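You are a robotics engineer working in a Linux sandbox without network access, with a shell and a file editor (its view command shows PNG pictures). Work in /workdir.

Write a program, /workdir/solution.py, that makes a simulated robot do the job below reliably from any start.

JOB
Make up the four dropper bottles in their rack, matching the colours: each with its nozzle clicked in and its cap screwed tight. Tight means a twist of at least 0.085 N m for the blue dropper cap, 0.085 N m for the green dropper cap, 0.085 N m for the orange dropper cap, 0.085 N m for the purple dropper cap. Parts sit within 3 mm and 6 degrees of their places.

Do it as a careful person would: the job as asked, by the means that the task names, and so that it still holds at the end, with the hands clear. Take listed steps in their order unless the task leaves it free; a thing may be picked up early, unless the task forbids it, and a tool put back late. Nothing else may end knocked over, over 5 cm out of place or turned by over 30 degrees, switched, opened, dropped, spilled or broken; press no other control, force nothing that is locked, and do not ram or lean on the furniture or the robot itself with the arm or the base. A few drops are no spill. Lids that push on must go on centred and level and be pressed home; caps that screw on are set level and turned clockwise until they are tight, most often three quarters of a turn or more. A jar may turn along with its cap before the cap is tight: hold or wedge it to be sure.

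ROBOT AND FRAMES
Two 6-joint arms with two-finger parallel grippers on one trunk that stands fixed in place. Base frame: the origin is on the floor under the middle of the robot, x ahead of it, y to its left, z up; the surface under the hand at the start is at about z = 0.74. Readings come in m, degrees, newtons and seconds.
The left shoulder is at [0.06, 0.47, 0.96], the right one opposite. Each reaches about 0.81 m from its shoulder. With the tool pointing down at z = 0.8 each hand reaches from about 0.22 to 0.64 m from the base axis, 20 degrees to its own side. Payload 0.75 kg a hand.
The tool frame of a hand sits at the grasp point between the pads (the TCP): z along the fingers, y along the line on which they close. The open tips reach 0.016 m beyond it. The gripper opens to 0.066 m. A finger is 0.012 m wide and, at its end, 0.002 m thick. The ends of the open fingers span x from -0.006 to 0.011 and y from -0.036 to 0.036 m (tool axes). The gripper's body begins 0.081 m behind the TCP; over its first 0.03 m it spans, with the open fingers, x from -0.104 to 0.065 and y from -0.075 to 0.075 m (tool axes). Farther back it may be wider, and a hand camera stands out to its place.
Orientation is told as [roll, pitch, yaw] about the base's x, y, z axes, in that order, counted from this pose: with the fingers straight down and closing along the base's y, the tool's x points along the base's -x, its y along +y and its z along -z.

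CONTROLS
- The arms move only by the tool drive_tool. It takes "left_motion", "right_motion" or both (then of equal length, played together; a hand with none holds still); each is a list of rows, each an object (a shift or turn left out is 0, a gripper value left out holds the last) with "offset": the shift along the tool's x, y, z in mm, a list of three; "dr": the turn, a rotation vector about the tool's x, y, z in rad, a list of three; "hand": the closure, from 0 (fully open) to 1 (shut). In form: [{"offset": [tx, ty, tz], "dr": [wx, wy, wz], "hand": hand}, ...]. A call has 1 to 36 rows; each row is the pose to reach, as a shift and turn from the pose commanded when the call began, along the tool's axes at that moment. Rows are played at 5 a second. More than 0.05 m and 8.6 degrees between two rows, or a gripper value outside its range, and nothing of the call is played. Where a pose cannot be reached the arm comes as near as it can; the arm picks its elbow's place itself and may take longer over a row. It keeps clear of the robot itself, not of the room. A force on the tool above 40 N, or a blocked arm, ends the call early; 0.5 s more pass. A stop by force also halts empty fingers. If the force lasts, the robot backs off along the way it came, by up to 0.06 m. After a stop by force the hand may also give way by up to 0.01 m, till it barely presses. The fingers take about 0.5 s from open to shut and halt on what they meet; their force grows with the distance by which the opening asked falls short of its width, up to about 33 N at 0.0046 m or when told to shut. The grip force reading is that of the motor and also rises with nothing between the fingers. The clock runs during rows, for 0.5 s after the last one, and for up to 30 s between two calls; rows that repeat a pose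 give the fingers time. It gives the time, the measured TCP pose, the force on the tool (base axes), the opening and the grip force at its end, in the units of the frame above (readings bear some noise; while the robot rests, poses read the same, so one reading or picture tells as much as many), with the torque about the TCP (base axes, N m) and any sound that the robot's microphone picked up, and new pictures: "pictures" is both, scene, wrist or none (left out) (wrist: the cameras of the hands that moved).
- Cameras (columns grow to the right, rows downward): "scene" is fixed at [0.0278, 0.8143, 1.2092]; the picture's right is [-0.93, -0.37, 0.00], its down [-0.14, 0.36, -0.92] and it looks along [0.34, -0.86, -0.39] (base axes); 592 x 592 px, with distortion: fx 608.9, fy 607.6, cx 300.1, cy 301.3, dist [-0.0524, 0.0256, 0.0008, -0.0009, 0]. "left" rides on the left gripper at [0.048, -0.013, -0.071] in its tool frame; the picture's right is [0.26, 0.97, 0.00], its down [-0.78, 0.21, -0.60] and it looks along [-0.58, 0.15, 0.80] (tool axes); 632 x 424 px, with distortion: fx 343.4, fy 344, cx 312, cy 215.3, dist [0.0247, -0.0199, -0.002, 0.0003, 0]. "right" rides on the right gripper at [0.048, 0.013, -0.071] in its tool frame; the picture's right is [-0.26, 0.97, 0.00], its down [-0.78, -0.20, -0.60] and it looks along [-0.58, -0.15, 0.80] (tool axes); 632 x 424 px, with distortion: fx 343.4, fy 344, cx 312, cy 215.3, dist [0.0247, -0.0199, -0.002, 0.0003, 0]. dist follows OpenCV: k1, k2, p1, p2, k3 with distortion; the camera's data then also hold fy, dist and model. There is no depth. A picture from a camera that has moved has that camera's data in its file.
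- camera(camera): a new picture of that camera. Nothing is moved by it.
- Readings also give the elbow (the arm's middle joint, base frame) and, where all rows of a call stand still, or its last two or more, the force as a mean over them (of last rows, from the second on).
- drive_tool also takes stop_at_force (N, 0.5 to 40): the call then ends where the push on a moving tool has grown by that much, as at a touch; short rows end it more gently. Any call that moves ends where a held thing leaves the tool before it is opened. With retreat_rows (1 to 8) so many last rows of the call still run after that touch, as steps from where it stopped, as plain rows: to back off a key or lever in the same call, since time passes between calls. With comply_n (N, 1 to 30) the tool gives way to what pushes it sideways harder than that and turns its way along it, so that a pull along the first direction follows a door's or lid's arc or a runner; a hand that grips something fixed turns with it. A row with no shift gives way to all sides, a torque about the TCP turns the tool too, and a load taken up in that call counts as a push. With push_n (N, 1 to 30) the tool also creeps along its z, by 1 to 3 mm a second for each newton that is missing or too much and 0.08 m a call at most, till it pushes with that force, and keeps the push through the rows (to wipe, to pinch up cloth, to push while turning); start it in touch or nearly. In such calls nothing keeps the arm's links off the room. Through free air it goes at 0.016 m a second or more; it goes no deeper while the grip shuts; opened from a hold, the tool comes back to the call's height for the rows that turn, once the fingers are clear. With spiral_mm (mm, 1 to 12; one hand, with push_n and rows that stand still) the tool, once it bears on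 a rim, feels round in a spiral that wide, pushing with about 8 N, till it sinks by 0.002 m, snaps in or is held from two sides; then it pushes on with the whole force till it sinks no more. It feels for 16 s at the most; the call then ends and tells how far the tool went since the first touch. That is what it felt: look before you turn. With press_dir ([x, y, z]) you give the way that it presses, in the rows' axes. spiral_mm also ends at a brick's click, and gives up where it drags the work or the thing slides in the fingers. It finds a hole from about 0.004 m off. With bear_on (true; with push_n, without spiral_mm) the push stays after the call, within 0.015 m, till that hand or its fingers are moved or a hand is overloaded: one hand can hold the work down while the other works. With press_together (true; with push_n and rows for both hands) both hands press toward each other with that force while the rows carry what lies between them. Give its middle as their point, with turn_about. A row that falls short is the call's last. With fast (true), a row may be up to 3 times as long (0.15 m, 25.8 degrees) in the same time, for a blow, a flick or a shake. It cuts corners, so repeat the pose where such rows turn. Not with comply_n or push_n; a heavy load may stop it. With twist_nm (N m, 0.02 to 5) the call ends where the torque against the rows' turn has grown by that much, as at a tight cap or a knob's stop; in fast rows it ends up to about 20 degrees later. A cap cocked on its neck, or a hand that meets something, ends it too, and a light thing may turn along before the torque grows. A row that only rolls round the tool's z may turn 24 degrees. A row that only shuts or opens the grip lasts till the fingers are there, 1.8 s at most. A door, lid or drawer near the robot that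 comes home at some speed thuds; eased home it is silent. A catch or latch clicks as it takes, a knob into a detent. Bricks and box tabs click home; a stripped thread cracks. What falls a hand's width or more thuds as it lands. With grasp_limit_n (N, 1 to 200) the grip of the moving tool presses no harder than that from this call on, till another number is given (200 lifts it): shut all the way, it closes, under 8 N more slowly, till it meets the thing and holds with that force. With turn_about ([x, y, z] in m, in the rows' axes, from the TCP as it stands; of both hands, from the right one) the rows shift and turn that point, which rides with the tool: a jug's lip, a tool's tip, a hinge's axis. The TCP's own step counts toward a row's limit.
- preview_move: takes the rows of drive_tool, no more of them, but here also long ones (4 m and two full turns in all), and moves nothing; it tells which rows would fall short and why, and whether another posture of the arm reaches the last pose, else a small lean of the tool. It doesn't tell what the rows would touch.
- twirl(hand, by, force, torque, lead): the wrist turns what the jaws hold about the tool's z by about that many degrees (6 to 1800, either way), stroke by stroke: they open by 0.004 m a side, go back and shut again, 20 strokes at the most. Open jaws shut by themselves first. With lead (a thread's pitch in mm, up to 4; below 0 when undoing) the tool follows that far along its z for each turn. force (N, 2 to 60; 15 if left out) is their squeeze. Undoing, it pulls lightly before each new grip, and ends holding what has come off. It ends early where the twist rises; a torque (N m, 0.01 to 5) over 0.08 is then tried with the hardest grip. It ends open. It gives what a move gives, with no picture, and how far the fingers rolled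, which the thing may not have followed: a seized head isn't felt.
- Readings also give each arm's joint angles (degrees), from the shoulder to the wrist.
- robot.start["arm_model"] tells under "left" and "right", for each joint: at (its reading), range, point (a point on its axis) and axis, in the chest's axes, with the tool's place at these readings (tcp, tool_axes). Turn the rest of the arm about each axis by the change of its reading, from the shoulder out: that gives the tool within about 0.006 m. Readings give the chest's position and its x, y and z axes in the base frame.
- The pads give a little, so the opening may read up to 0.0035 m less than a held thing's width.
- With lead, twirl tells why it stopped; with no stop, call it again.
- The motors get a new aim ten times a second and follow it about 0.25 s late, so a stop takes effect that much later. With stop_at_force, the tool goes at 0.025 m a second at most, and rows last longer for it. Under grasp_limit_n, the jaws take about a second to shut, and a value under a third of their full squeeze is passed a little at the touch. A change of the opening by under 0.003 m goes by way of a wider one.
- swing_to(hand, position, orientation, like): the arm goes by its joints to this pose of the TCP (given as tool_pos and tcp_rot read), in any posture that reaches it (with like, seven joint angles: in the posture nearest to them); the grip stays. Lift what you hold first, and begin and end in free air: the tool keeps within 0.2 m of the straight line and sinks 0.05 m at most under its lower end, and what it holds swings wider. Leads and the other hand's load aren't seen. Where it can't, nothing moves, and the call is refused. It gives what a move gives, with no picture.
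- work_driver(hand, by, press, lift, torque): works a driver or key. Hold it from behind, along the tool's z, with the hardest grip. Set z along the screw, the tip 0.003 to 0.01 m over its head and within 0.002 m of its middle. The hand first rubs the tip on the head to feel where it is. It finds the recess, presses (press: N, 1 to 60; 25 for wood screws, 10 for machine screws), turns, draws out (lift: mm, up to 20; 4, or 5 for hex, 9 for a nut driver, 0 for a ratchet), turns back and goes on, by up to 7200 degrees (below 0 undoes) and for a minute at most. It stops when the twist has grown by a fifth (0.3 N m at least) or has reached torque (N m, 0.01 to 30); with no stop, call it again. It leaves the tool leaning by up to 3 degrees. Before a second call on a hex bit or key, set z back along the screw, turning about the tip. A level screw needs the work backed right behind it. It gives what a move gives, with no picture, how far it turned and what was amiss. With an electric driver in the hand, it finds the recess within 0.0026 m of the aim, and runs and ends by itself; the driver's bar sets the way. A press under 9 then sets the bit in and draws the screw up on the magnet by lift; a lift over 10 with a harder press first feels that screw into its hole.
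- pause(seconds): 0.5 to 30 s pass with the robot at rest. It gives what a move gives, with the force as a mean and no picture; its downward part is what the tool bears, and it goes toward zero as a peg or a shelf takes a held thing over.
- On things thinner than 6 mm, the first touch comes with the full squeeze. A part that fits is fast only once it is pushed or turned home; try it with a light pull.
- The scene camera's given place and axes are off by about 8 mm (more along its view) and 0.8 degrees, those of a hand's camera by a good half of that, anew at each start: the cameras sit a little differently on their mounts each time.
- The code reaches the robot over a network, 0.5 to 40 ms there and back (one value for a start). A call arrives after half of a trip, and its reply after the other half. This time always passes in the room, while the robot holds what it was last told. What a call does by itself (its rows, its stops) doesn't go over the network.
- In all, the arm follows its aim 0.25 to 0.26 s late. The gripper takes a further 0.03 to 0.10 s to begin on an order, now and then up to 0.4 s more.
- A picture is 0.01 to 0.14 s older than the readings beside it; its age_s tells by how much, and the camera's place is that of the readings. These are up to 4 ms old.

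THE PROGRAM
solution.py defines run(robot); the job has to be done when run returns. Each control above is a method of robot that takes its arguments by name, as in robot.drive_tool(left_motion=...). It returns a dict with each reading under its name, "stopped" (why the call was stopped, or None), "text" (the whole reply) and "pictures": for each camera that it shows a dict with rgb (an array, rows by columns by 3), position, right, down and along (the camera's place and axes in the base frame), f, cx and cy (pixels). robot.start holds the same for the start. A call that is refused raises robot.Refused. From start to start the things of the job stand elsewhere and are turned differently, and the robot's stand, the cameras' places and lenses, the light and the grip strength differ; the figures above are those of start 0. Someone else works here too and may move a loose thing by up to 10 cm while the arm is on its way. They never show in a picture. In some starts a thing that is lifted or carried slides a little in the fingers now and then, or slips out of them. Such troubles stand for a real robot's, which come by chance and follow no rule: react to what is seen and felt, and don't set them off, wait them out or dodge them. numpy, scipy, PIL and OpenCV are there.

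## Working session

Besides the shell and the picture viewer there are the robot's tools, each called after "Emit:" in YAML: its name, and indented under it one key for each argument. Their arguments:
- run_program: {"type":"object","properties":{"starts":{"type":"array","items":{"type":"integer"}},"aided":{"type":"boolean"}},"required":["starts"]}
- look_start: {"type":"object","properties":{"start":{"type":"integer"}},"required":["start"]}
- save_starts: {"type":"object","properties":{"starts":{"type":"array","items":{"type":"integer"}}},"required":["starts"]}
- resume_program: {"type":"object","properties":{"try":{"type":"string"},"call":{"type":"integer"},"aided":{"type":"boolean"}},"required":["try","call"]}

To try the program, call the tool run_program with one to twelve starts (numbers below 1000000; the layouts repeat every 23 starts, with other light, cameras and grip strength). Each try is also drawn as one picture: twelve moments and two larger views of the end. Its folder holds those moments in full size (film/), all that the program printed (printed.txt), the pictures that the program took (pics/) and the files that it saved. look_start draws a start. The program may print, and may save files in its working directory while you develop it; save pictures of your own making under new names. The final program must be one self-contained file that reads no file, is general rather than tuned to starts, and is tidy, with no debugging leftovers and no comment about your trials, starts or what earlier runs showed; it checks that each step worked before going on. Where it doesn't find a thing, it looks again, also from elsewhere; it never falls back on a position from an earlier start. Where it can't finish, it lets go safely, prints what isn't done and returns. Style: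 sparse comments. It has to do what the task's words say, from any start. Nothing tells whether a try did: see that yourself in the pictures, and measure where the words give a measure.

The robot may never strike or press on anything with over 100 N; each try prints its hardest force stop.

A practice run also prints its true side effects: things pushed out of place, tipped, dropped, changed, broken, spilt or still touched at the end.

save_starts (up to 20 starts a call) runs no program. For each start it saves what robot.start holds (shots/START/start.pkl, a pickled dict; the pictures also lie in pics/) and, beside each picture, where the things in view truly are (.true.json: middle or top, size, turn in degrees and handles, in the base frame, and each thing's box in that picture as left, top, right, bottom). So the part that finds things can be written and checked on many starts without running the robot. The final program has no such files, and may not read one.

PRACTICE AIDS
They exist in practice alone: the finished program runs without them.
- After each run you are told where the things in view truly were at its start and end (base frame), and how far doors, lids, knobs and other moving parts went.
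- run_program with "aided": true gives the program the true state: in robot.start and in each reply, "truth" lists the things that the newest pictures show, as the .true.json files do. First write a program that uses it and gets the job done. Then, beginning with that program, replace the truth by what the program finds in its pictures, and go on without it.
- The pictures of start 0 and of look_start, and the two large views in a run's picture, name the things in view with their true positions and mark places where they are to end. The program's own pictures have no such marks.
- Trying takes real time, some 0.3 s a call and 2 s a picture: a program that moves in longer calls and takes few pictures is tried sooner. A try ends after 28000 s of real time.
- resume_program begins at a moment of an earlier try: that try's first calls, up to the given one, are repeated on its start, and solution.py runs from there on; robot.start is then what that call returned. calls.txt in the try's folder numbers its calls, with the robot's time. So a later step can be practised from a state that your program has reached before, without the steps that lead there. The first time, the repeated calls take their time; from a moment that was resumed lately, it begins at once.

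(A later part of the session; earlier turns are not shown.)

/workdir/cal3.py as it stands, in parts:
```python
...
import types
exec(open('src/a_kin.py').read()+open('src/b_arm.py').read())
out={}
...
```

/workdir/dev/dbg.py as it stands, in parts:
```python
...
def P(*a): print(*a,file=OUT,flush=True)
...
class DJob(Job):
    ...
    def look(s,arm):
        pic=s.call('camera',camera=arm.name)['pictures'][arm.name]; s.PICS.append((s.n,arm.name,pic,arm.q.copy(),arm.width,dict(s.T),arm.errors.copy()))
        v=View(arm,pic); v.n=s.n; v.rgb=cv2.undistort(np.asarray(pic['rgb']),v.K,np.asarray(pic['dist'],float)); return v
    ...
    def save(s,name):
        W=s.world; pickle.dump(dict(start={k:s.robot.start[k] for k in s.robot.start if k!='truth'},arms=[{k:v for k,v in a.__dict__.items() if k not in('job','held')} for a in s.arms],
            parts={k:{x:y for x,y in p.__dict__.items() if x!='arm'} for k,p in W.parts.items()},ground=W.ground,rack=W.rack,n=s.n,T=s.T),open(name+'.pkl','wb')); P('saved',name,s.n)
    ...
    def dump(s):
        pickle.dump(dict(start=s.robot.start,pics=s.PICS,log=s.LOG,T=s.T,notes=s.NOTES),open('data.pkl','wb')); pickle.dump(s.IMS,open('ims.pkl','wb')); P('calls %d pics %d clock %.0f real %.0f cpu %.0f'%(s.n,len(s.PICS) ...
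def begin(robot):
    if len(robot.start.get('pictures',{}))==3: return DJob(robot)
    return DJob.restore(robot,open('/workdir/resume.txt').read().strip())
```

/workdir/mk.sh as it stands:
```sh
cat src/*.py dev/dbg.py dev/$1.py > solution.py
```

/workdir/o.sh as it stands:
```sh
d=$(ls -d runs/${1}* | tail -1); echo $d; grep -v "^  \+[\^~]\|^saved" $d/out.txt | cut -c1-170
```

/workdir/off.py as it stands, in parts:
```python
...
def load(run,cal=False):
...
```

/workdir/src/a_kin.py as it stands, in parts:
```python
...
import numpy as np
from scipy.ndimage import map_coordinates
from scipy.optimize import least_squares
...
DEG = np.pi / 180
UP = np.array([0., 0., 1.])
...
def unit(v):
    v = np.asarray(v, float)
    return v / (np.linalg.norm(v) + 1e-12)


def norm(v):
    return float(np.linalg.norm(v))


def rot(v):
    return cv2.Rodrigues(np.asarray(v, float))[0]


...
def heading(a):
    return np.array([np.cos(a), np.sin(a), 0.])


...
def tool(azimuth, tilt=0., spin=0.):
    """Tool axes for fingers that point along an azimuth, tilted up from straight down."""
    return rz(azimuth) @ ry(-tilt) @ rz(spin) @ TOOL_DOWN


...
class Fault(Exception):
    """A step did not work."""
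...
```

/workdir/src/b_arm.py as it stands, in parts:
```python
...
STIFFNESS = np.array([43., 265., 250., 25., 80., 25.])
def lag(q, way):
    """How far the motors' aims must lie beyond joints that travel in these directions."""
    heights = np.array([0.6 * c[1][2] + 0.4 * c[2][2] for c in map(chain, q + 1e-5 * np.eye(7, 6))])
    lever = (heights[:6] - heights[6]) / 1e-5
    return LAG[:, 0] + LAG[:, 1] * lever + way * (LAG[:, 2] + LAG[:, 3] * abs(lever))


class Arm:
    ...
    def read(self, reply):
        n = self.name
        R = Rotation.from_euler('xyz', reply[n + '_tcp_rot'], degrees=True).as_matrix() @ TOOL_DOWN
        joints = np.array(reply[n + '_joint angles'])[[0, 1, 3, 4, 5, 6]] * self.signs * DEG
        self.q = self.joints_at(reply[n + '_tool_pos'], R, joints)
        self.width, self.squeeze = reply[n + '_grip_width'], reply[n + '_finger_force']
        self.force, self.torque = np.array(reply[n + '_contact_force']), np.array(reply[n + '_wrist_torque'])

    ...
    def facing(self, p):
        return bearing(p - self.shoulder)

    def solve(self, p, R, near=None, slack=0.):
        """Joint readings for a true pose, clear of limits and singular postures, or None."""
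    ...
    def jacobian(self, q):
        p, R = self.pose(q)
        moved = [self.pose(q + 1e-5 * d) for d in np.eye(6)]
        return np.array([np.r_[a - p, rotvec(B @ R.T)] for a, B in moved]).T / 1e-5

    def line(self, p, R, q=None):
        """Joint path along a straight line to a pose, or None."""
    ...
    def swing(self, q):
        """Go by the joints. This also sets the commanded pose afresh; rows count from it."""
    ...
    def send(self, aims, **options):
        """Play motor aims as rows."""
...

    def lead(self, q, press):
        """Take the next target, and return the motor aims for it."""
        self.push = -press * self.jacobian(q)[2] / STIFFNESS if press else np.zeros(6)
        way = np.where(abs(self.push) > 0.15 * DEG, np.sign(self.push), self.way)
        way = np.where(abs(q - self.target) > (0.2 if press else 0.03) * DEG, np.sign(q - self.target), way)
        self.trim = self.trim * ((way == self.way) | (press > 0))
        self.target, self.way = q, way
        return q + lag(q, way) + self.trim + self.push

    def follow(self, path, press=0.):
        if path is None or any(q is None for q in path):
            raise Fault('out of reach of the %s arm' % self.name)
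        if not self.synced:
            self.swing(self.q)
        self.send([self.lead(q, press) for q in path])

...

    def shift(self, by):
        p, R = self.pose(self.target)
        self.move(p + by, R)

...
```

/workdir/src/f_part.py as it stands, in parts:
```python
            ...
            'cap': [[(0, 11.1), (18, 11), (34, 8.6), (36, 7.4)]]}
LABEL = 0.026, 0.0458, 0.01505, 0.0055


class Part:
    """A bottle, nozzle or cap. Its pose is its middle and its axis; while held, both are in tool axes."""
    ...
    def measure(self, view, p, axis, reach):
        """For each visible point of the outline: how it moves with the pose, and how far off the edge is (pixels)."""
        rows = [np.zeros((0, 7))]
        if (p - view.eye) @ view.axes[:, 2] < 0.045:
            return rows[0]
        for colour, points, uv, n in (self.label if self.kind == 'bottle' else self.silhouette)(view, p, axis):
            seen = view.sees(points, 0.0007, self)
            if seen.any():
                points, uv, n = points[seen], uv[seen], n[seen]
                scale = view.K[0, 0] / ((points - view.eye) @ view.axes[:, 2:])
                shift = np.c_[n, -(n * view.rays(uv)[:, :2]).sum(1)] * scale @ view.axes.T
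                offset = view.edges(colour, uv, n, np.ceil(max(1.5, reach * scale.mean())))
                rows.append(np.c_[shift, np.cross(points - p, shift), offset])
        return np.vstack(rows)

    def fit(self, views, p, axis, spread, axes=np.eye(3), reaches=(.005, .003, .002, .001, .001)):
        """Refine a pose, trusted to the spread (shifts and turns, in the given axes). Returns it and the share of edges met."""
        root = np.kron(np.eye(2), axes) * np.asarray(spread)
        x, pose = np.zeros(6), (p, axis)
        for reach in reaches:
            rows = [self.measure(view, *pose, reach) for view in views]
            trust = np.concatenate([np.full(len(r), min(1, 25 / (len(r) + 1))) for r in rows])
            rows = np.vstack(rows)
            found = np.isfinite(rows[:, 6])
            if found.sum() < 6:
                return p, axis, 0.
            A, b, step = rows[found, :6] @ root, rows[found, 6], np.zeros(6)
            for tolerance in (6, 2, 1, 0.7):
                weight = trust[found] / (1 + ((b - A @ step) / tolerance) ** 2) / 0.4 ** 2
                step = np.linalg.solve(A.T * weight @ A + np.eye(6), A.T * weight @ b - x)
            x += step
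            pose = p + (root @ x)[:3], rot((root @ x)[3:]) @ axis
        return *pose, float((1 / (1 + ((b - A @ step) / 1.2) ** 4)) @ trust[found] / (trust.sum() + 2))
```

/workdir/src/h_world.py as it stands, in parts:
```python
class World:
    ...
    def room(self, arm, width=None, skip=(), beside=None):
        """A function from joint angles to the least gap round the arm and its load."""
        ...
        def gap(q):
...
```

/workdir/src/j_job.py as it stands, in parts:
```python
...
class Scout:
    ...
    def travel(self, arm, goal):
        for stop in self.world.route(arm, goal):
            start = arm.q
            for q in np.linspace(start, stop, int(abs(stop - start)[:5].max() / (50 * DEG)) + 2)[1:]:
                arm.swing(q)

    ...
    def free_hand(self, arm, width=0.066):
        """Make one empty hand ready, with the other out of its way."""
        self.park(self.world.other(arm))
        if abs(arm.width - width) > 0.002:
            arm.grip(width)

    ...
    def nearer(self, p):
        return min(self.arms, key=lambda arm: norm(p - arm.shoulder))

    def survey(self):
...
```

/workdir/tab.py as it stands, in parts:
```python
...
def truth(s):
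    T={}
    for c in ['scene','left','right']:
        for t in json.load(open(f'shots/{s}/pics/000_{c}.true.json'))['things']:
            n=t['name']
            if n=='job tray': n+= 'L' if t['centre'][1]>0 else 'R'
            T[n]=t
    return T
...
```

```bash
cd /workdir; sh o.sh
```

```text
runs/023_start4
241 hover green nozzle [341.7 -72.7 750.1] 0.92 err [ 1.7  0.3 -1.9] t0 y56 
245 gripped green nozzle  0.0  l loc [ 3.3 -0.  15.8] lean 12/-0 w 9.9 F 3
248 held green nozzle [456.2  68.3 855. ] 0.59 err [ 2.2  1.3 -2. ] t1 y75 l loc [ 2.5 -0.1 15. ] lean 11/-0 w 9.9 F -3
248 home green bottle [463.4  78.7 782.1] 0.89 err [-1.6  1.7  2.1] t0 y5 
266 sunk green nozzle [466.5  77.6 822.2] 1.1 err [ 1.5  1.6 -1.8] t1 y75 l loc [ 2.5 -0.1 15.4] lean 11/-0 w 9.9 F 9
267 press 4 green nozzle [465.1  79.  821.9] 0.7 err [ 1.1  1.  -2.1] t1 y75 F 8 defl [ 1.3  0.6 -0.2  0.6] push [0.5 0.3 0.  0.1]
268 press 6 green nozzle [462.9  81.5 820.9] -0.2 err [ 1.9  1.5 -2.1] t2 y75 F 10 defl [ 1.6  0.8 -0.3  0.3] push [0.7 0.4 0.  0.2]
269 press 8 green nozzle [463.7  80.1 820.3] -0.9 err [ 1.7  1.1 -1.7] t2 y75 F 14 defl [ 1.8  0.9 -0.4  0.2] push [1.  0.6 0.  0.2]
   ! 270 drive_tool None snap
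270 press 10 green nozzle [463.6  79.7 817.2] -4.0 err [ 1.6  1.7 -1.8] t2 y75 F 11 defl [ 1.8  1.  -0.3  0.2] push [1.2 0.7 0.  0.3]
274 home green nozzle [465.7  79.2 817.1] 0.90 err [ 0.7  1.2 -1.9] t2 y75 
277 hover orange nozzle [597.9 105.5 749.2] 0.92 err [ 0.9  2.5 -2.8] t0 y156 
285 gripped orange nozzle  0.0  l loc [ 2.2  0.  16.7] lean 24/0 w 9.9 F 3
289 held orange nozzle [462.3  22.4 855.3] 0.85 err [1.3 1.4 0.3] t1 y143 l loc [ 3.2 -0.8 14. ] lean 22/-0 w 9.9 F 1
289 home orange bottle [463.7  22.3 782.7] 0.69 err [-1.3  3.3  2.7] t0 y7 
301 sunk orange nozzle [465.5  21.2 824.1] 2.4 err [ 1.5  2.2 -0.9] t0 y143 l loc [ 3.4 -0.3 14.3] lean 22/-0 w 9.9 F 7
302 press 4 orange nozzle [462.8  24.6 822.6] 0.9 err [ 0.8  1.6 -0.4] t2 y142 F 8 defl [ 1.5  0.4 -0.   0.7] push [0.5 0.3 0.  0.2]
303 press 6 orange nozzle [463.3  24.2 822.5] 0.8 err [ 1.3  2.2 -0.5] t1 y142 F 12 defl [2.  0.4 0.1 0.5] push [0.8 0.5 0.  0.3]
304 press 8 orange nozzle [464.2  23.9 821.4] -0.3 err [ 1.2  1.9 -0.6] t1 y142 F 11 defl [ 2.2  0.5 -0.   0.7] push [1.  0.6 0.  0.4]
   ! 305 drive_tool None snap
305 press 10 orange nozzle [464.1  23.1 818.9] -2.8 err [ 1.1  2.1 -1.1] t1 y142 F 13 defl [ 2.4  0.7 -0.1  0.8] push [1.3 0.8 0.  0.5]
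309 home orange nozzle [466.5  20.6 816.9] 0.77 err [ 2.5  0.6 -2.1] t2 y142 
315 hover purple nozzle [600.8 -69.2 750.6] 0.92 err [ 0.8  3.8 -1.4] t0 y-139 
319 gripped purple nozzle  0.0  r loc [ 2.4  0.  15.4] lean 24/-0 w 9.7 F 3
323 held purple nozzle [467.1 -35.  851. ] 0.69 err [ 3.1  6.  -3. ] t1 y-129 r loc [ 1.7  0.3 19. ] lean 21/2 w 9.7 F 2
323 home purple bottle [463.8 -36.1 782.1] 0.61 err [-1.2  1.9  2.1] t0 y41 
340 sunk purple nozzle [463.8 -34.9 822.2] 1.1 err [ 2.8  6.1 -3.8] t3 y-129 r loc [ 0.7 -0.2 19.1] lean 21/2 w 9.7 F 6
341 press 4 purple nozzle [462.2 -36.9 821.3] 0.2 err [ 3.2  6.1 -3.7] t3 y-129 F 8 defl [ 1.4  0.1 -0.2  1. ] push [ 0.5  0.3 -0.1  0.2]
342 press 6 purple nozzle [462.2 -36.9 821.4] 0.3 err [ 3.2  6.1 -3.6] t3 y-128 F 11 defl [ 1.8  0.4 -0.3  0.4] push [ 0.8  0.5 -0.1  0.3]
343 press 8 purple nozzle [463.  -36.6 821.1] 0.0 err [ 3.   5.4 -3.9] t3 y-128 F 15 defl [ 2.1  0.5 -0.4  0.3] push [ 1.   0.6 -0.1  0.4]
344 press 10 purple nozzle [464.1 -36.4 821. ] -0.1 err [ 3.1  5.6 -4. ] t2 y-128 F 16 defl [ 2.3  0.7 -0.6  0.2] push [ 1.3  0.8 -0.2  0.5]
345 press 12 purple nozzle [464.7 -35.8 820.8] -0.3 err [ 3.7  6.2 -4.2] t2 y-128 F 18 defl [ 2.6  0.8 -0.4  0.6] push [ 1.5  0.9 -0.2  0.6]
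346 press 14 purple nozzle [464.6 -35.7 820.7] -0.4 err [ 3.6  5.3 -4.3] t2 y-128 F 19 defl [ 2.8  0.9 -0.1  0.8] push [ 1.8  1.1 -0.2  0.7]
347 press 16 purple nozzle [464.2 -36.2 820.5] -0.6 err [ 3.2  5.8 -4.5] t2 y-128 F 20 defl [ 3.1  1.2 -0.   0.5] push [ 2.   1.3 -0.3  0.8]
348 press 18 purple nozzle [464.6 -36.  820.6] -0.5 err [ 3.6  6.  -4.4] t2 y-128 F 23 defl [3.3 1.4 0.1 0.5] push [ 2.3  1.4 -0.3  0.9]
349 press 20 purple nozzle [464.7 -35.8 820.5] -0.6 err [ 3.7  6.2 -3.5] t2 y-128 F 26 defl [3.6 1.6 0.1 0.7] push [ 2.5  1.6 -0.3  1. ]
350 press 22 purple nozzle [464.9 -35.4 820.4] -0.7 err [ 2.9  5.6 -3.6] t2 y-128 F 27 defl [ 3.8  1.6 -0.1  1.1] push [ 2.8  1.7 -0.3  1.1]
351 press 24 purple nozzle [464.8 -35.5 820.3] -0.8 err [ 3.8  5.5 -3.7] t2 y-128 F 30 defl [ 4.1  1.8 -0.2  1.2] push [ 3.   1.9 -0.4  1.2]
   ! 352 drive_tool None snap
352 press 26 purple nozzle [463.  -37.5 813.8] -7.2 err [ 3.   5.5 -5.2] t7 y-127 F 28 defl [3.8 1.8 0.  1.2] push [ 3.3  2.1 -0.4  1.3]
356 home purple nozzle [465.1 -34.3 817.9] 0.77 err [ 0.1  3.7 -1.1] t1 y-127 
361 hover blue nozzle [579.1  24.8 748.8] 0.89 err [ 2.1  0.8 -3.2] t0 y-136 
365 gripped blue nozzle  0.0  l loc [ 5.2 -0.  15.6] lean 35/0 w 13.3 F 5
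371 held blue nozzle [458.1 120.  853. ] 0.78 err [ 4.1  1.  -3. ] t1 y-105 l loc [ 4.1  0.4 17.1] lean 37/0 w 13.3 F 1
371 home blue bottle [461.6 138.3 782. ] 0.91 err [-3.4  2.3  2. ] t0 y-16 
380 sunk blue nozzle [462.5 136.9 821.9] 1.0 err [ 4.5  0.9 -3.1] t2 y-105 l loc [ 3.9  0.4 17.5] lean 37/1 w 13.3 F 8
381 press 4 blue nozzle [459.8 137.8 821.4] 0.5 err [ 4.8  0.8 -3.6] t1 y-104 F 7 defl [ 1.1  0.6 -0.5  0.5] push [ 0.4  0.3 -0.3  0.1]
382 press 6 blue nozzle [460.8 139.7 821.3] 0.4 err [ 4.8  0.7 -3.7] t2 y-104 F 10 defl [ 1.5  0.7 -0.2  0.6] push [ 0.7  0.4 -0.4  0.2]
383 press 8 blue nozzle [460.  139.8 820.8] -0.1 err [ 5.   0.8 -3.2] t7 y-104 F 12 defl [1.8 0.8 0.3 0.1] push [ 0.9  0.6 -0.6  0.3]
384 press 10 blue nozzle [456.2 143.4 806.5] -14.5 err [ 7.2 -0.6 -3.5] t46 y-107 F 2 defl [ 0.7  0.5  0.3 -0. ] push [ 1.1  0.7 -0.7  0.4]
385 press 12 blue nozzle [458.8 140.5 799.2] -21.7 err [ 8.8 -1.5 -7.8] t40 y-108 F 18 defl [ 2.   0.7  1.9 -0.7] push [ 1.3  0.9 -0.8  0.3]
386 press 14 blue nozzle [460.4 139.4 797.9] -23.0 err [ 9.4 -2.6 -9.1] t39 y-110 F 31 defl [ 3.2  0.5  0.9 -0.8] push [ 1.5  1.  -0.9  0.3]
   ! 387 drive_tool stopped in row 1 (left hand): the force on the tool passed its limit at 40 N (the readings are from after the stop); the commanded pose is now the mea
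[self.lead(q, press) for q in path])
  File "solution.py", line 234, in send
    raise Fault('the %s arm stopped: %s' % (self.name, reply['stopped'] or 'out of reach'))
<run_path>.Fault: the left arm stopped: stopped in row 1 (left hand): the force on the tool passed its limit at 40 N (the readings are from after the stop); the commanded

calls 387 pics 11 clock 339 real 192 cpu 2
```

```bash
cd /workdir; cat ims.py pic.py off.py; python ims.py 023:-24
```

```text
import sys,pickle,glob
from mont import mont
ims=[]
for a in sys.argv[1:]:
    r,*k=a.split(':'); I=pickle.load(open(glob.glob('runs/%s*/ims.pkl'%r)[0],'rb'))
    ims+=I[int(k[0] or 0):int(k[1]) if len(k)>1 and k[1] else None] if k else I
mont(ims,'v/m.png',min(6,len(ims)))
import sys,pickle,glob,cv2
from mont import mont
ims=[]
for a in sys.argv[1:]:
    r,k=a.split(':'); D=pickle.load(open(glob.glob('runs/%s*/data.pkl'%r)[0],'rb'))
    for n in k.split(','): ims.append((D['pics'][int(n)] if int(n)<0 else next(p for p in D['pics'] if p[0]==int(n)))[2]['rgb'][...,::-1].copy())
mont(ims,'v/m.png',min(3 if len(ims)>4 else 2,len(ims)),0.8 if len(ims)>4 else 1)
import types,pickle,glob; DBG=0
exec(''.join(open(f).read() for f in sorted(glob.glob('/workdir/src/*.py'))))
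np.set_printoptions(precision=2,suppress=True,linewidth=170)
st=pickle.load(open('/workdir/shots/4/start.pkl','rb'))
job=types.SimpleNamespace(robot=types.SimpleNamespace(start=st)); L,Rr=Arm(job,'left'),Arm(job,'right')
def load(run,cal=False):
    D=pickle.load(open(run+'/data.pkl','rb')); job=types.SimpleNamespace(robot=types.SimpleNamespace(start=D['start']))
    A=[Arm(job,'left'),Arm(job,'right')]; V=[]
    for n,name,pic,q,w,T,err in D['pics']:
        a=A[name=='right']; a.q,a.width=q,w
        if cal: a.set_errors(err)
        v=View(a,pic); v.n=n; v.T=T; v.rgb=cv2.undistort(pic['rgb'],v.K,np.asarray(pic['dist'],float)); V.append(v)
        k=n-2
        while k>0 and D['log'][k][0]=='camera': k-=1
        v.way=np.sign(D['log'][k][4][name=='right']-D['log'][k][3][name=='right'][1]); v.age=pic['age_s']
    return D,A,V
def overlay(v,part,p,axis,size=300,half=None):
    c=v.project(p); half=half or (part.height*0.75+0.004)*v.K[0,0]/((p-v.eye)@v.axes[:,2]); k=size/2/half
    im=cv2.warpAffine(v.rgb[...,::-1].copy(),np.array([[k,0,size/2-k*c[0]],[0,k,size/2-k*c[1]]]),(size,size),flags=cv2.INTER_CUBIC)
    for col,pts,uv,n in (part.label if part.kind=='bottle' else part.silhouette)(v,p,axis):
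        s=v.sees(pts,0.0007,part); o=v.edges(col,uv,n,2)
        for u,nn,ss,oo in zip(uv,n,s,o):
            cv2.circle(im,tuple(int(x) for x in ((u-c)*k+size/2)*4),4,(0,255,255) if ss and abs(oo)<1 else (0,0,255) if ss else (255,255,0),-1,cv2.LINE_AA,2)
    return im
```

View /workdir/v/m.png

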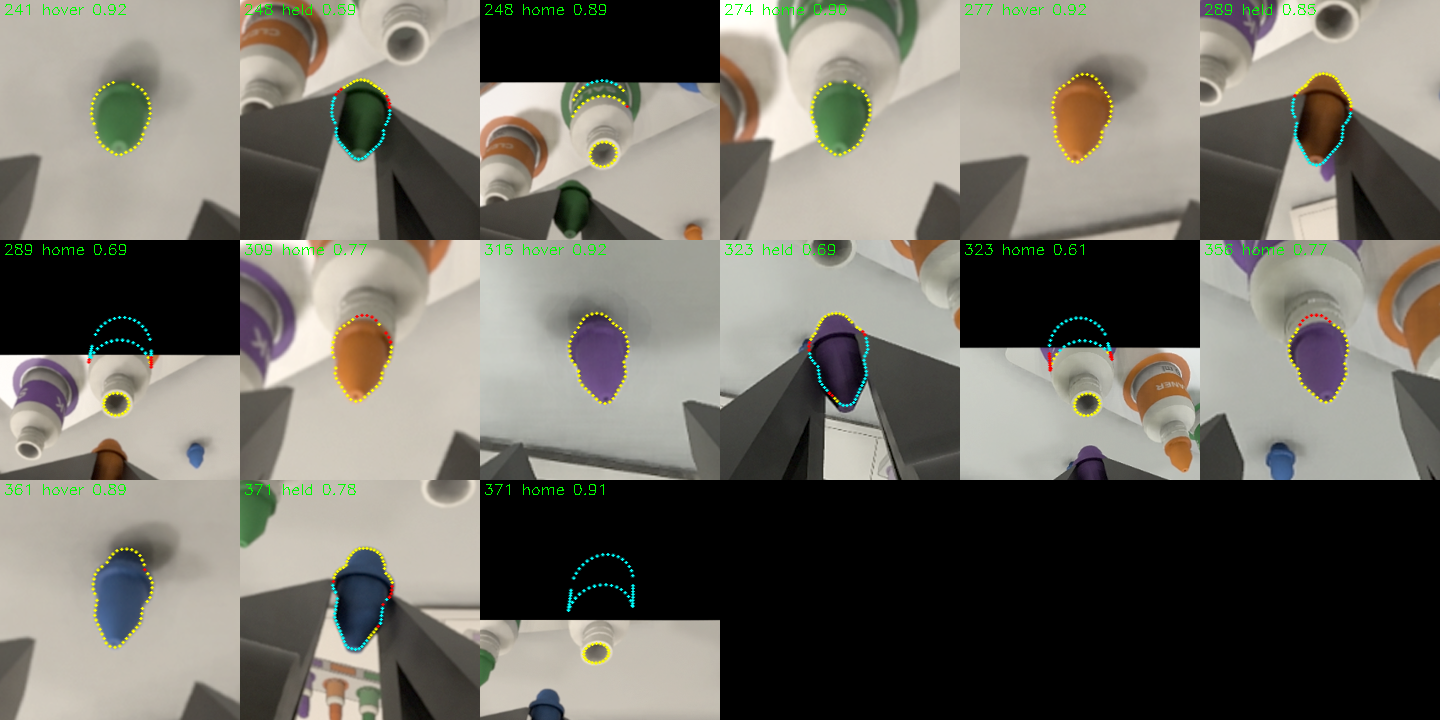

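```bash
cd /workdir; cat tab.py; cat > t27.py <<'E'
from off import *
from tab import truth
print(L.shoulder,Rr.shoulder)
for s in range(23):
    T=truth(s); r=[t for n,t in T.items() if 'rack' in n][0]
    c=np.array(r['centre']); yaw=r['yaw']*DEG
    out=[]
    for k in (-1.5,-.5,.5,1.5):
        w=np.r_[c[:2],0.8255]+heading(yaw)*k*.058
        best=None
        for a in (L,Rr):
            for lean in range(0,50,2):
                R=tool(a.facing(w),lean*DEG); 
                if a.solve(w-R[:,2]*.01,R) is not None:
                    if best is None or lean<best[0]: best=(lean,a.name[0],norm((w-a.shoulder)[:2]))
                    break
        out.append('%2d%s %.2f'%best)
    print(s,c[:2],r['yaw'],out)
E
python t27.py
```

```text
import json,glob,pickle,numpy as np
def truth(s):
    T={}
    for c in ['scene','left','right']:
        for t in json.load(open(f'shots/{s}/pics/000_{c}.true.json'))['things']:
            n=t['name']
            if n=='job tray': n+= 'L' if t['centre'][1]>0 else 'R'
            T[n]=t
    return T
if __name__=='__main__':
  for s in range(30):
    T=truth(s)
    r=T.get('dropper rack'); l=T.get('leaflet',{'centre':None,'yaw':None})
    print(s,len(T),'rack',r['centre'],r['yaw'],r['size'],'leaf',l['centre'],l['yaw'], 'tilted',[(n,t['tilt'],t['centre'],t['size']) for n,t in T.items() if t['tilt']>0], [n for n in T if 'dropper' not in n and 'tray' not in n and n!='leaflet'])
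  for kind in ['bottle','nozzle','cap']:
    P=np.array([t['centre'] for s in range(23) for n,t in truth(s).items() if n.endswith(kind)])
    print(kind,P.min(0),P.max(0),len(P), sorted(set(P[:,2])))
  import itertools
  for s in range(23):
    T=truth(s); it=[(n,np.array(t['centre'][:2])) for n,t in T.items() if n.split()[-1] in('bottle','nozzle','cap')]
    print(s,sorted((round(np.linalg.norm(a[1]-b[1]),3),a[0].split()[-1],b[0].split()[-1]) for a,b in itertools.combinations(it,2))[:2])
[0.06 0.47 0.96] [ 0.06 -0.47  0.96]
0 [0.44 0.02] -90.0 [' 0l 0.52', ' 0l 0.57', ' 0r 0.59', ' 0r 0.55']
1 [0.42 0.1 ] 167.0 [' 0l 0.59', ' 0l 0.54', ' 0l 0.49', ' 0l 0.45']
2 [0.51 0.01] -126.0 ['12l 0.64', '14l 0.64', '10r 0.63', ' 0r 0.57']
3 [0.57 0.08] -62.0 [' 0l 0.56', ' 6l 0.61', '20l 0.66', '36l 0.72']
4 [0.46 0.05] -90.0 [' 0l 0.52', ' 0l 0.56', ' 4l 0.60', ' 0r 0.59']
5 [0.45 0.01] -158.0 ['12l 0.63', ' 6l 0.61', ' 0l 0.59', ' 0l 0.58']
6 [ 0.43 -0.17] -177.0 [' 0r 0.55', ' 0r 0.50', ' 0r 0.45', ' 0r 0.41']
7 [0.41 0.06] -40.0 [' 0l 0.45', ' 0l 0.51', ' 0l 0.57', '10l 0.63']
8 [0.47 0.09] -100.0 [' 0l 0.52', ' 0l 0.54', ' 0l 0.58', ' 6l 0.61']
9 [0.3  0.12] 85.0 [' 0l 0.49', ' 0l 0.44', ' 0l 0.40', ' 0l 0.36']
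10 [0.49 0.  ] -40.0 [' 0l 0.55', ' 4l 0.61', '12r 0.64', '14r 0.64']
11 [0.44 0.09] -95.0 [' 0l 0.48', ' 0l 0.52', ' 0l 0.56', ' 2l 0.60']
12 [0.31 0.25] -75.0 [' 0l 0.27', ' 0l 0.31', ' 0l 0.36', ' 0l 0.41']
13 [0.46 0.17] -98.0 [' 0l 0.46', ' 0l 0.49', ' 0l 0.51', ' 0l 0.55']
14 [0.43 0.14] 7.0 [' 0l 0.45', ' 0l 0.48', ' 0l 0.52', ' 0l 0.56']
15 [ 0.42 -0.  ] 147.0 [' 2r 0.60', ' 0r 0.59', ' 0l 0.57', ' 0l 0.51']
16 [0.5  0.06] -14.0 [' 0l 0.53', ' 0l 0.58', '10l 0.63', '24l 0.68']
17 [0.5  0.07] -93.0 [' 0l 0.54', ' 0l 0.58', ' 6l 0.61', ' 8r 0.62']
18 [0.44 0.09] -96.0 [' 0l 0.48', ' 0l 0.51', ' 0l 0.55', ' 0l 0.59']
19 [0.43 0.03] 58.0 [' 0r 0.54', ' 0l 0.59', ' 0l 0.57', ' 0l 0.56']
20 [ 0.49 -0.06] 178.0 ['18r 0.66', ' 6r 0.62', ' 0r 0.58', ' 0r 0.54']
21 [ 0.46 -0.03] -84.0 [' 0l 0.57', ' 6l 0.62', ' 0r 0.58', ' 0r 0.54']
22 [0.42 0.  ] -85.0 [' 0l 0.52', ' 0l 0.56', ' 0r 0.57', ' 0r 0.53']
```

```bash
cd /workdir; python - <<'E'
import re
s=open('src/b_arm.py').read()
a=s.index("    def lead(self, q, press):"); b=s.index("    def shift(self, by):")
s=s[:a]+'''    def follow(self, path):
        if path is None or any(q is None for q in path):
            raise Fault('out of reach of the %s arm' % self.name)
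        if not self.synced:
            self.swing(self.q)
        aims = []
        for q in path:
            way = np.where(abs(q - self.target) > 0.03 * DEG, np.sign(q - self.target), self.way)
            self.target, self.way, self.trim = q, way, self.trim * (way == self.way)
            aims.append(q + lag(q, way) + self.trim)
        self.push = np.zeros(6)
        self.send(aims)

    def move(self, p, R):
        self.follow(self.line(p, R))

    def press(self, force, poses=()):
        """Bear down from the shoulder, staying or going through poses. Joints at rest are left amid their friction, where they stick."""
        own = self.pose(self.target)
        fall = self.pose()[0][2] - own[0][2]
        if poses:
            level = self.solve(own[0] + UP * fall, own[1], self.target, 4 * DEG)
            path = [self.solve(np.r_[p[:2], own[0][2] + fall], R, self.target, 4 * DEG) for p, R in poses]
        else:
            level = np.r_[self.target[0], self.q[1], self.target[2:]]
            path = [level]
        if level is None or any(q is None for q in path):
            raise Fault('out of reach of the %s arm' % self.name)
        miss = (level - self.q) * [1, 1, 1, 1, 1, 0]
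        self.trim = np.clip(self.trim * self.push.any() + 0.7 * miss * (abs(miss) > 0.05 * DEG), -1.5 * DEG, 1.5 * DEG)
        aims = []
        for before, q in zip([level] + path, path):
            self.way = np.where(abs(q - before) > 0.04 * DEG, np.sign(q - before), [0, 1, 0, 0, 0, 0])
            self.target, self.push = q, -force * self.jacobian(q)[2] / STIFFNESS
            aims.append(q + lag(q, self.way) + self.trim + self.push)
        self.send(aims)

    def plunge(self, drop, force=3):
        """Go down by the shoulder until something bears the tool. Returns whether it did within the drop."""
        top = self.pose()[0][2]
        for _ in range(12):
            before = self.pose()[0][2]
            self.press(force)
            if top - self.pose()[0][2] > drop or before - self.pose()[0][2] < 0.0004:
                break
        return top - self.pose()[0][2] <= drop

    def relax(self):
        """Stop pressing and stay."""
        self.target, self.way, self.trim = self.q, np.zeros(6), np.zeros(6)
        self.follow([self.q])

'''+s[b:]
open('src/b_arm.py','w').write(s)

s=open('src/f_part.py').read()
s=s.replace("rows = [np.zeros((0, 7))]","rows = [np.zeros((0, 8))]")
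s=s.replace('"""For each visible point of the outline: how it moves with the pose, and how far off the edge is (pixels)."""','"""For each visible point of the outline: how it moves with pose and girth, and how far off the edge is (pixels)."""')
s=s.replace("np.c_[shift, np.cross(points - p, shift), offset]","np.c_[shift, np.cross(points - p, shift), scale, offset]")
a=s.index("    def fit(self, views")
s=s[:a]+'''    def fit(self, views, p, axis, spread, axes=np.eye(3), reaches=(.005, .003, .002, .001, .001)):
        """Refine a pose, trusted to the spread (shifts and turns, in the given axes). Returns it and the share of edges met."""
        root = block_diag(axes, axes, 1) * np.r_[spread, SHADING]
        x, pose = np.zeros(7), (p, axis)
        for reach in reaches:
            rows = [self.measure(view, *pose, reach) for view in views]
            trust = np.concatenate([np.full(len(r), min(1, 25 / (len(r) + 1))) for r in rows])
            rows = np.vstack(rows)
            found = np.isfinite(rows[:, 7])
            if found.sum() < 6:
                return p, axis, 0.
            A, b, step, x[6] = rows[found, :7] @ root, rows[found, 7], np.zeros(7), 0
            for tolerance in (6, 2, 1, 0.7):
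                weight = trust[found] / (1 + ((b - A @ step) / tolerance) ** 2) / 0.4 ** 2
                step = np.linalg.solve(A.T * weight @ A + np.eye(7), A.T * weight @ b - x)
            x += step
            pose = p + (root @ x)[:3], rot((root @ x)[3:6]) @ axis
        self.bias = x[6] * SHADING
        return *pose, float((1 / (1 + ((b - A @ step) / 1.2) ** 4)) @ trust[found] / (trust.sum() + 2))
'''
s=s.replace("LABEL = 0.026, 0.0458, 0.01505, 0.0055\n","LABEL = 0.026, 0.0458, 0.01505, 0.0055\nSHADING = 0.00012\n")
open('src/f_part.py','w').write(s)
s=open('src/a_kin.py').read()
s=s.replace("from scipy.ndimage","from scipy.linalg import block_diag\nfrom scipy.ndimage")
open('src/a_kin.py','w').write(s)
E
cat > dev/h1.py <<'E'
def run(robot):
    J=begin(robot)
    try:
        if J.world.rack is None: J.survey(); J.save('survey')
        for kind,colour in [('nozzle','green'),('nozzle','purple'),('nozzle','blue'),('bottle','orange'),('bottle','blue'),('cap','green'),('cap','orange')]:
            part=J.world.parts[kind,colour]
            if part.lost: continue
            arm=J.nearer(part.p); J.free_hand(arm,0.04); gap=J.world.room(arm)
            top=part.p+UP*part.height/2*(kind=='bottle')
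            for lean in (0,12,24,35,45):
                R=tool(arm.facing(top),lean*DEG); 
                offs=[(0,0,.07),(.03,0,.06),(-.03,0,.06),(0,.03,.06),(0,-.03,.06),(0,0,.04)]+[(0,0,.028)]*(kind!='cap')
                Q=[arm.solve(top-R@o,R) for o in offs]
                if all(q is not None and gap(q)>0.004 for q in Q): break
            else: continue
            J.travel(arm,Q[0])
            for o in offs:
                arm.move(top-R@o,R); v=J.look(arm); J.NOTES.append((J.n,'cal',part.name,part.p,part.axis,lean,None))
            arm.shift(UP*0.05)
    except Exception: P(traceback.format_exc()[-420:])
    finally: J.dump()
E
sh mk.sh h1
```

```text
(no output)
```

Emit:
run_program:
  starts: [1,9,13,18]
  aided: true

```text
start 1: the program ran to its end; ended at 189 s after 199 calls; force stops 0; side effects: none; picture: runs/024_start1/film.png
truly, at the start (base frame, m): dropper rack middle [0.416, 0.095, 0.751], turned 167.0 degrees; blue dropper bottle middle [0.416, 0.486, 0.778], turned 98.0 degrees; green dropper bottle middle [0.469, 0.226, 0.774], turned 169.0 degrees; orange dropper bottle middle [0.344, 0.211, 0.774], turned -154.0 degrees; purple dropper bottle middle [0.655, 0.391, 0.774], turned -150.0 degrees; blue dropper nozzle middle [0.286, -0.2, 0.752], turned 46.0 degrees; blue dropper cap middle [0.538, -0.058, 0.758], turned -23.0 degrees; green dropper nozzle middle [0.554, 0.005, 0.752], turned 47.0 degrees; green dropper cap middle [0.292, -0.086, 0.758], turned 117.0 degrees; orange dropper nozzle middle [0.292, -0.329, 0.752], turned -168.0 degrees; orange dropper cap middle [0.293, -0.129, 0.758], turned -104.0 degrees; purple dropper nozzle middle [0.326, -0.354, 0.752], turned -97.0 degrees; purple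 dropper cap middle [0.517, -0.332, 0.758], turned 78.0 degrees; job tray middle [0.425, -0.173, 0.748], turned -90.0 degrees
truly, at the end (base frame, m): dropper rack middle [0.416, 0.095, 0.751], turned 167.0 degrees; blue dropper bottle middle [0.416, 0.486, 0.778], turned 98.0 degrees; green dropper bottle middle [0.469, 0.226, 0.774], turned 169.0 degrees; orange dropper bottle middle [0.344, 0.211, 0.774], turned -154.0 degrees; purple dropper bottle middle [0.655, 0.391, 0.774], turned -150.0 degrees; blue dropper nozzle middle [0.286, -0.2, 0.752], turned 46.0 degrees; blue dropper cap middle [0.538, -0.058, 0.758], turned -23.0 degrees; green dropper nozzle middle [0.554, 0.005, 0.752], turned 47.0 degrees; green dropper cap middle [0.266, 0.001, 0.758], turned 121.0 degrees; orange dropper nozzle middle [0.292, -0.329, 0.752], turned -168.0 degrees; orange dropper cap middle [0.293, -0.129, 0.758], turned -104.0 degrees; purple dropper nozzle middle [0.326, -0.354, 0.752], turned -97.0 degrees; purple dropper cap middle [0.517, -0.332, 0.758], turned 78.0 degrees; job tray middle [0.425, -0.173, 0.748], turned -90.0 degrees; job tray middle [0.387, 0.392, 0.746], turned -70.0 degrees

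start 9: the program ran to its end; ended at 179 s after 174 calls; force stops 0; side effects: none; picture: runs/024_start9/film.png
truly, at the start (base frame, m): dropper rack middle [0.297, 0.122, 0.751], turned 85.0 degrees; blue dropper bottle middle [0.412, 0.245, 0.774], turned -139.0 degrees; green dropper bottle middle [0.388, 0.393, 0.778], turned 15.0 degrees; orange dropper bottle middle [0.526, 0.155, 0.774], turned 106.0 degrees; purple dropper bottle middle [0.311, 0.282, 0.774], turned 28.0 degrees; blue dropper nozzle middle [0.541, 0.088, 0.752], turned 82.0 degrees; blue dropper cap middle [0.48, -0.044, 0.758], turned 157.0 degrees; green dropper nozzle middle [0.354, -0.21, 0.756], turned 69.0 degrees; green dropper cap middle [0.503, 0.211, 0.758], turned 121.0 degrees; orange dropper nozzle middle [0.464, 0.114, 0.752], turned 44.0 degrees; orange dropper cap middle [0.302, -0.109, 0.762], turned -8.0 degrees; purple dropper nozzle middle [0.526, 0.051, 0.752], turned 57.0 degrees; purple dropper cap middle [0.443, -0.274, 0.762], turned -21.0 degrees; job tray middle [0.368, -0.193, 0.748], turned -90.0 degrees; job tray middle [0.425, 0.397, 0.746], turned -90.0 degrees; leaflet middle [0.693, 0.13, 0.873], turned -92.0 degrees
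truly, at the end (base frame, m): dropper rack middle [0.297, 0.122, 0.751], turned 85.0 degrees; blue dropper bottle middle [0.412, 0.245, 0.774], turned -139.0 degrees; green dropper bottle middle [0.388, 0.393, 0.778], turned 15.0 degrees; orange dropper bottle middle [0.526, 0.155, 0.774], turned 106.0 degrees; purple dropper bottle middle [0.311, 0.282, 0.774], turned 28.0 degrees; blue dropper nozzle middle [0.541, 0.088, 0.752], turned 82.0 degrees; blue dropper cap middle [0.48, -0.044, 0.758], turned 157.0 degrees; green dropper nozzle middle [0.354, -0.21, 0.756], turned 69.0 degrees; green dropper cap middle [0.503, 0.211, 0.758], turned 121.0 degrees; orange dropper nozzle middle [0.464, 0.114, 0.752], turned 44.0 degrees; orange dropper cap middle [0.302, -0.109, 0.762], turned -8.0 degrees; purple dropper nozzle middle [0.526, 0.051, 0.752], turned 57.0 degrees; purple dropper cap middle [0.443, -0.274, 0.762], turned -21.0 degrees; job tray middle [0.368, -0.193, 0.748], turned -90.0 degrees; job tray middle [0.425, 0.397, 0.746], turned -90.0 degrees

start 13: the program ran to its end; ended at 207 s after 203 calls; force stops 0; side effects: none; picture: runs/024_start13/film.png
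truly, at the start (base frame, m): dropper rack middle [0.459, 0.17, 0.751], turned -98.0 degrees; blue dropper bottle middle [0.542, 0.217, 0.774], turned 153.0 degrees; green dropper bottle middle [0.375, 0.173, 0.774], turned -6.0 degrees; orange dropper bottle middle [0.345, 0.23, 0.774], turned 52.0 degrees; purple dropper bottle middle [0.514, 0.615, 0.774], turned -97.0 degrees; blue dropper nozzle middle [0.355, 0.071, 0.752], turned 71.0 degrees; blue dropper cap middle [0.433, -0.282, 0.758], turned -159.0 degrees; green dropper nozzle middle [0.606, -0.139, 0.752], turned -76.0 degrees; green dropper cap middle [0.601, -0.278, 0.758], turned 85.0 degrees; orange dropper nozzle middle [0.317, -0.002, 0.752], turned -14.0 degrees; orange dropper cap middle [0.389, -0.045, 0.762], turned -131.0 degrees; purple dropper nozzle middle [0.299, 0.119, 0.752], turned -56.0 degrees; purple dropper cap middle [0.576, 0.117, 0.758], turned 91.0 degrees; job tray middle [0.475, -0.123, 0.748], turned -90.0 degrees; job tray middle [0.48, 0.424, 0.746], turned -90.0 degrees
truly, at the end (base frame, m): dropper rack middle [0.459, 0.17, 0.751], turned -98.0 degrees; blue dropper bottle middle [0.542, 0.217, 0.774], turned 153.0 degrees; green dropper bottle middle [0.375, 0.173, 0.774], turned -6.0 degrees; orange dropper bottle middle [0.345, 0.23, 0.774], turned 52.0 degrees; purple dropper bottle middle [0.514, 0.615, 0.774], turned -97.0 degrees; blue dropper nozzle middle [0.355, 0.071, 0.752], turned 71.0 degrees; green dropper nozzle middle [0.606, -0.139, 0.752], turned -76.0 degrees; green dropper cap middle [0.601, -0.278, 0.758], turned 85.0 degrees; orange dropper nozzle middle [0.317, -0.002, 0.752], turned -14.0 degrees; orange dropper cap middle [0.389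, -0.045, 0.762], turned -131.0 degrees; purple dropper cap middle [0.576, 0.117, 0.758], turned 91.0 degrees; job tray middle [0.475, -0.123, 0.748], turned -90.0 degrees; leaflet middle [0.74, 0.145, 0.873], turned -97.0 degrees; job tray middle [0.48, 0.424, 0.746], turned -90.0 degrees

start 18: the program ran to its end; ended at 209 s after 207 calls; force stops 0; side effects: none; picture: runs/024_start18/film.png
truly, at the start (base frame, m): dropper rack middle [0.436, 0.094, 0.751], turned -96.0 degrees; blue dropper bottle middle [0.338, 0.082, 0.774], turned -109.0 degrees; green dropper bottle middle [0.54, 0.185, 0.774], turned 165.0 degrees; orange dropper bottle middle [0.461, 0.5, 0.778], turned 15.0 degrees; purple dropper bottle middle [0.361, 0.249, 0.774], turned -91.0 degrees; blue dropper nozzle middle [0.537, -0.042, 0.752], turned 66.0 degrees; blue dropper cap middle [0.427, -0.248, 0.762], turned -140.0 degrees; green dropper nozzle middle [0.297, -0.076, 0.752], turned -161.0 degrees; green dropper cap middle [0.304, 0.172, 0.758], turned -68.0 degrees; orange dropper nozzle middle [0.336, -0.332, 0.752], turned -142.0 degrees; orange dropper cap middle [0.282, -0.25, 0.758], turned 169.0 degrees; purple dropper nozzle middle [0.539, 0.088, 0.752], turned -80.0 degrees; purple dropper cap middle [0.452, -0.349, 0.758], turned -61.0 degrees; job tray middle [0.425, -0.173, 0.748], turned -90.0 degrees; leaflet middle [0.688, 0.031, 0.873], turned -90.0 degrees
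truly, at the end (base frame, m): dropper rack middle [0.436, 0.094, 0.751], turned -96.0 degrees; blue dropper bottle middle [0.338, 0.082, 0.774], turned -109.0 degrees; green dropper bottle middle [0.54, 0.185, 0.774], turned 165.0 degrees; orange dropper bottle middle [0.461, 0.5, 0.778], turned 15.0 degrees; purple dropper bottle middle [0.361, 0.249, 0.774], turned -91.0 degrees; blue dropper nozzle middle [0.537, -0.042, 0.752], turned 66.0 degrees; blue dropper cap middle [0.427, -0.248, 0.762], turned -140.0 degrees; green dropper nozzle middle [0.297, -0.076, 0.752], turned -161.0 degrees; green dropper cap middle [0.304, 0.172, 0.758], turned -68.0 degrees; orange dropper nozzle middle [0.336, -0.332, 0.752], turned -142.0 degrees; orange dropper cap middle [0.293, -0.339, 0.758], turned 168.0 degrees; purple dropper nozzle middle [0.539, 0.088, 0.752], turned -80.0 degrees; purple dropper cap middle [0.452, -0.349, 0.758], turned -61.0 degrees; job tray middle [0.425, -0.173, 0.748], turned -90.0 degrees; job tray middle [0.459, 0.434, 0.746], turned -64.0 degrees
```

```bash
cd /workdir; for d in runs/024_start*; do echo $d; tail -4 $d/out.txt | cut -c1-200; done; grep -n "SHADING\|def press\|def plunge\|def bear" src/*.py
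```

```text
runs/024_start1
saved survey 80
calls 199 pics 79 clock 189 real 271 cpu 20
runs/024_start13
saved survey 83
calls 203 pics 79 clock 207 real 310 cpu 39
runs/024_start18
saved survey 82
calls 207 pics 79 clock 209 real 308 cpu 36
runs/024_start9
saved survey 86
calls 174 pics 65 clock 179 real 263 cpu 28
src/a_kin.py:59:def bearing(v):
src/b_arm.py:143:    def press(self, force, poses=()):
src/b_arm.py:164:    def plunge(self, drop, force=3):
src/f_part.py:8:SHADING = 0.00012
src/f_part.py:94:        root = block_diag(axes, axes, 1) * np.r_[spread, SHADING]
src/f_part.py:109:        self.bias = x[6] * SHADING
```

```bash
cd /workdir; cat > t28.py <<'E'
import off
from off import *
import sys
def groups():
  for run in sorted(glob.glob('runs/024_*')):
    D,A,V=load(run,True)
    G={}
    for n,w,name,p,ax,lean,_ in D['notes']:
        if w=='cal': G.setdefault(name,[]).append((next(v for v in V if v.n==n),p,lean))
    for name,g in G.items():
        col,kind=name.split(); t=g[0][0].T[name]
        yield run[-7:],Part(kind,col),[x[0] for x in g],g[0][1],g[0][2],np.array(t['centre'])
if __name__=='__main__':
  for run,part,vs,p0,lean,t in sorted(groups(),key=lambda g:g[1].kind):
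    off.SHADING=0.001
    p,ax,sc=part.fit(vs,p0,UP,[.01,.01,.01,.001,.001,.001]); b=part.bias
    off.SHADING=1e-6
    singles=[]
    for v in vs:
        q,_,s=part.fit([v],p,UP,[.02,.02,.02,.001,.001,.001],reaches=(.002,.001,.001)); singles.append((q-p)@unit(p-v.eye)*1e3)
    print(run,'%-14s'%part.name,'lean %2d'%lean,'sc %.2f'%sc,'err',(p-t)*1e3,'bias %.3f'%(b*1e3),'depth',np.round(singles,1))
E
python t28.py
```

```text
_start1 orange bottle  lean  0 sc 0.89 err [-0.55 -1.35  0.72] bias 0.070 depth [-1.9 -2.4 -1.2 -1.3 -2.2 -1.7 -1.7]
_start1 blue bottle    lean  0 sc 0.88 err [ 1.38 -1.55  1.72] bias 0.025 depth [-0.7 -1.3 -0.9 -1.2 -1.6 -0.7 -0.6]
start13 orange bottle  lean  0 sc 0.63 err [ 9.43 -1.58 -3.2 ] bias 0.163 depth [-5.3 -5.9 -4.5 -4.9 -5.2 -4.5 -3.9]
start13 blue bottle    lean  0 sc 0.64 err [ 8.63 -1.8  -2.99] bias 0.148 depth [-4.8 -7.1 -4.1 -4.3 -4.5 -4.  -3.2]
start18 orange bottle  lean  0 sc 0.71 err [ 2.42 -0.31  0.52] bias 0.073 depth [-2.7 -0.4 -2.6 -2.2 -3.  -2.  -1.9]
start18 blue bottle    lean  0 sc 0.58 err [ 0.12 -2.03 -1.72] bias 0.100 depth [-4.2 -4.2 -3.5 -3.9 -4.4 -3.5 -3.3]
_start9 orange bottle  lean  0 sc 0.79 err [-4.09 -1.43 -0.7 ] bias 0.079 depth [-2.9 -4.  -2.  -2.2 -3.5 -2.5 -2.7]
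_start9 blue bottle    lean  0 sc 0.83 err [-4.08 -0.8  -0.16] bias 0.048 depth [-2.4 -2.4 -1.6 -1.7 -2.8 -1.8 -2.2]
_start1 green cap      lean  0 sc 0.76 err [-1.05 -0.23  0.96] bias -0.274 depth [3.  1.8 3.1 2.3 3.3 2.2]
_start1 orange cap     lean  0 sc 0.95 err [-1.16 -0.28  1.34] bias -0.176 depth [2.  1.3 2.3 2.1 2.2 1.8]
start13 green cap      lean 12 sc 0.76 err [ 7.88 -3.01  1.73] bias 0.063 depth [-0.4 -0.8 -1.1 -0.8 -0.4 -1. ]
start13 orange cap     lean  0 sc 0.81 err [ 7.52  0.6  -0.51] bias 0.147 depth [-1.4 -1.7 -2.  -1.8 -1.4 -1.8]
start18 green cap      lean  0 sc 0.71 err [ 1.38 -2.29 -2.58] bias 0.174 depth [-1.8 -2.2 -2.1 -1.7 -2.4 -2.4]Traceback (most recent call last):
  File "/workdir/t28.py", line 16, in <module>
    p,ax,sc=part.fit(vs,p0,UP,[.01,.01,.01,.001,.001,.001]); b=part.bias
                                                               ^^^^^^^^^
AttributeError: 'Part' object has no attribute 'bias'. Did you mean: 'beads'?
```

```bash
cd /workdir; sed -i 's/b=part.bias/b=getattr(part,"bias",0)/' t28.py; python t28.py | tail -14
```

```text
start18 green cap      lean  0 sc 0.71 err [ 1.38 -2.29 -2.58] bias 0.174 depth [-1.8 -2.2 -2.1 -1.7 -2.4 -2.4]
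start18 orange cap     lean  0 sc 0.00 err [-12.72  88.92   0.26] bias 0.000 depth [0. 0. 0. 0. 0. 0.]
_start9 green cap      lean 12 sc 0.90 err [-2.94 -1.31  0.03] bias -0.134 depth [1.6 0.6 1.5 1.8 0.6 1.2]
_start9 orange cap     lean  0 sc 0.91 err [-2.83  3.33 -0.65] bias -0.044 depth [ 0.6  0.3 -0.1  0.1  0.7  0.5]
_start1 green nozzle   lean 35 sc 0.95 err [-1.35 -2.37  0.09] bias -0.107 depth [2.8 1.6 2.7 1.7 2.5 1.2 1. ]
_start1 purple nozzle  lean  0 sc 0.93 err [-0.77  0.08 -0.64] bias -0.100 depth [ 3.7 -0.8  4.7  2.   3.6  2.   1.2]
_start1 blue nozzle    lean  0 sc 0.93 err [-1.45 -0.65  0.74] bias -0.150 depth [4.2 0.5 3.5 2.8 4.7 2.5 1.6]
start13 green nozzle   lean 24 sc 0.81 err [ 9.54 -0.8  -1.03] bias 0.153 depth [-3.  -3.  -3.  -3.1 -3.2 -3.4 -3.5]
start13 purple nozzle  lean  0 sc 0.82 err [ 7.38 -3.5  -1.75] bias 0.016 depth [ 0.5 -1.8  1.1 -0.4 -1.1 -0.2 -0.3]
start13 blue nozzle    lean  0 sc 0.78 err [ 6.57 -2.63 -1.31] bias 0.065 depth [-0.8 -2.5 -1.  -0.9 -1.2 -1.  -0.5]
start18 green nozzle   lean  0 sc 0.77 err [-0.42 -2.07 -1.63] bias 0.164 depth [-2.5 -3.1 -2.6 -2.6 -2.  -2.3 -3.3]
start18 purple nozzle  lean 12 sc 0.71 err [ 0.71 -2.74 -2.94] bias 0.017 depth [-0.8 -1.1  2.6  0.6 -2.  -2.5 -1.2]
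start18 blue nozzle    lean 24 sc 0.74 err [ 1.21 -2.33 -2.41] bias -0.001 depth [ 2.  -2.2  0.7  0.  -0.3 -0.7 -1.6]
_start9 green nozzle   lean  0 sc 0.94 err [-0.9   3.69 -1.77] bias 0.129 depth [-2.6 -2.7 -1.4 -1.5 -1.5 -2.1 -2.4]
```

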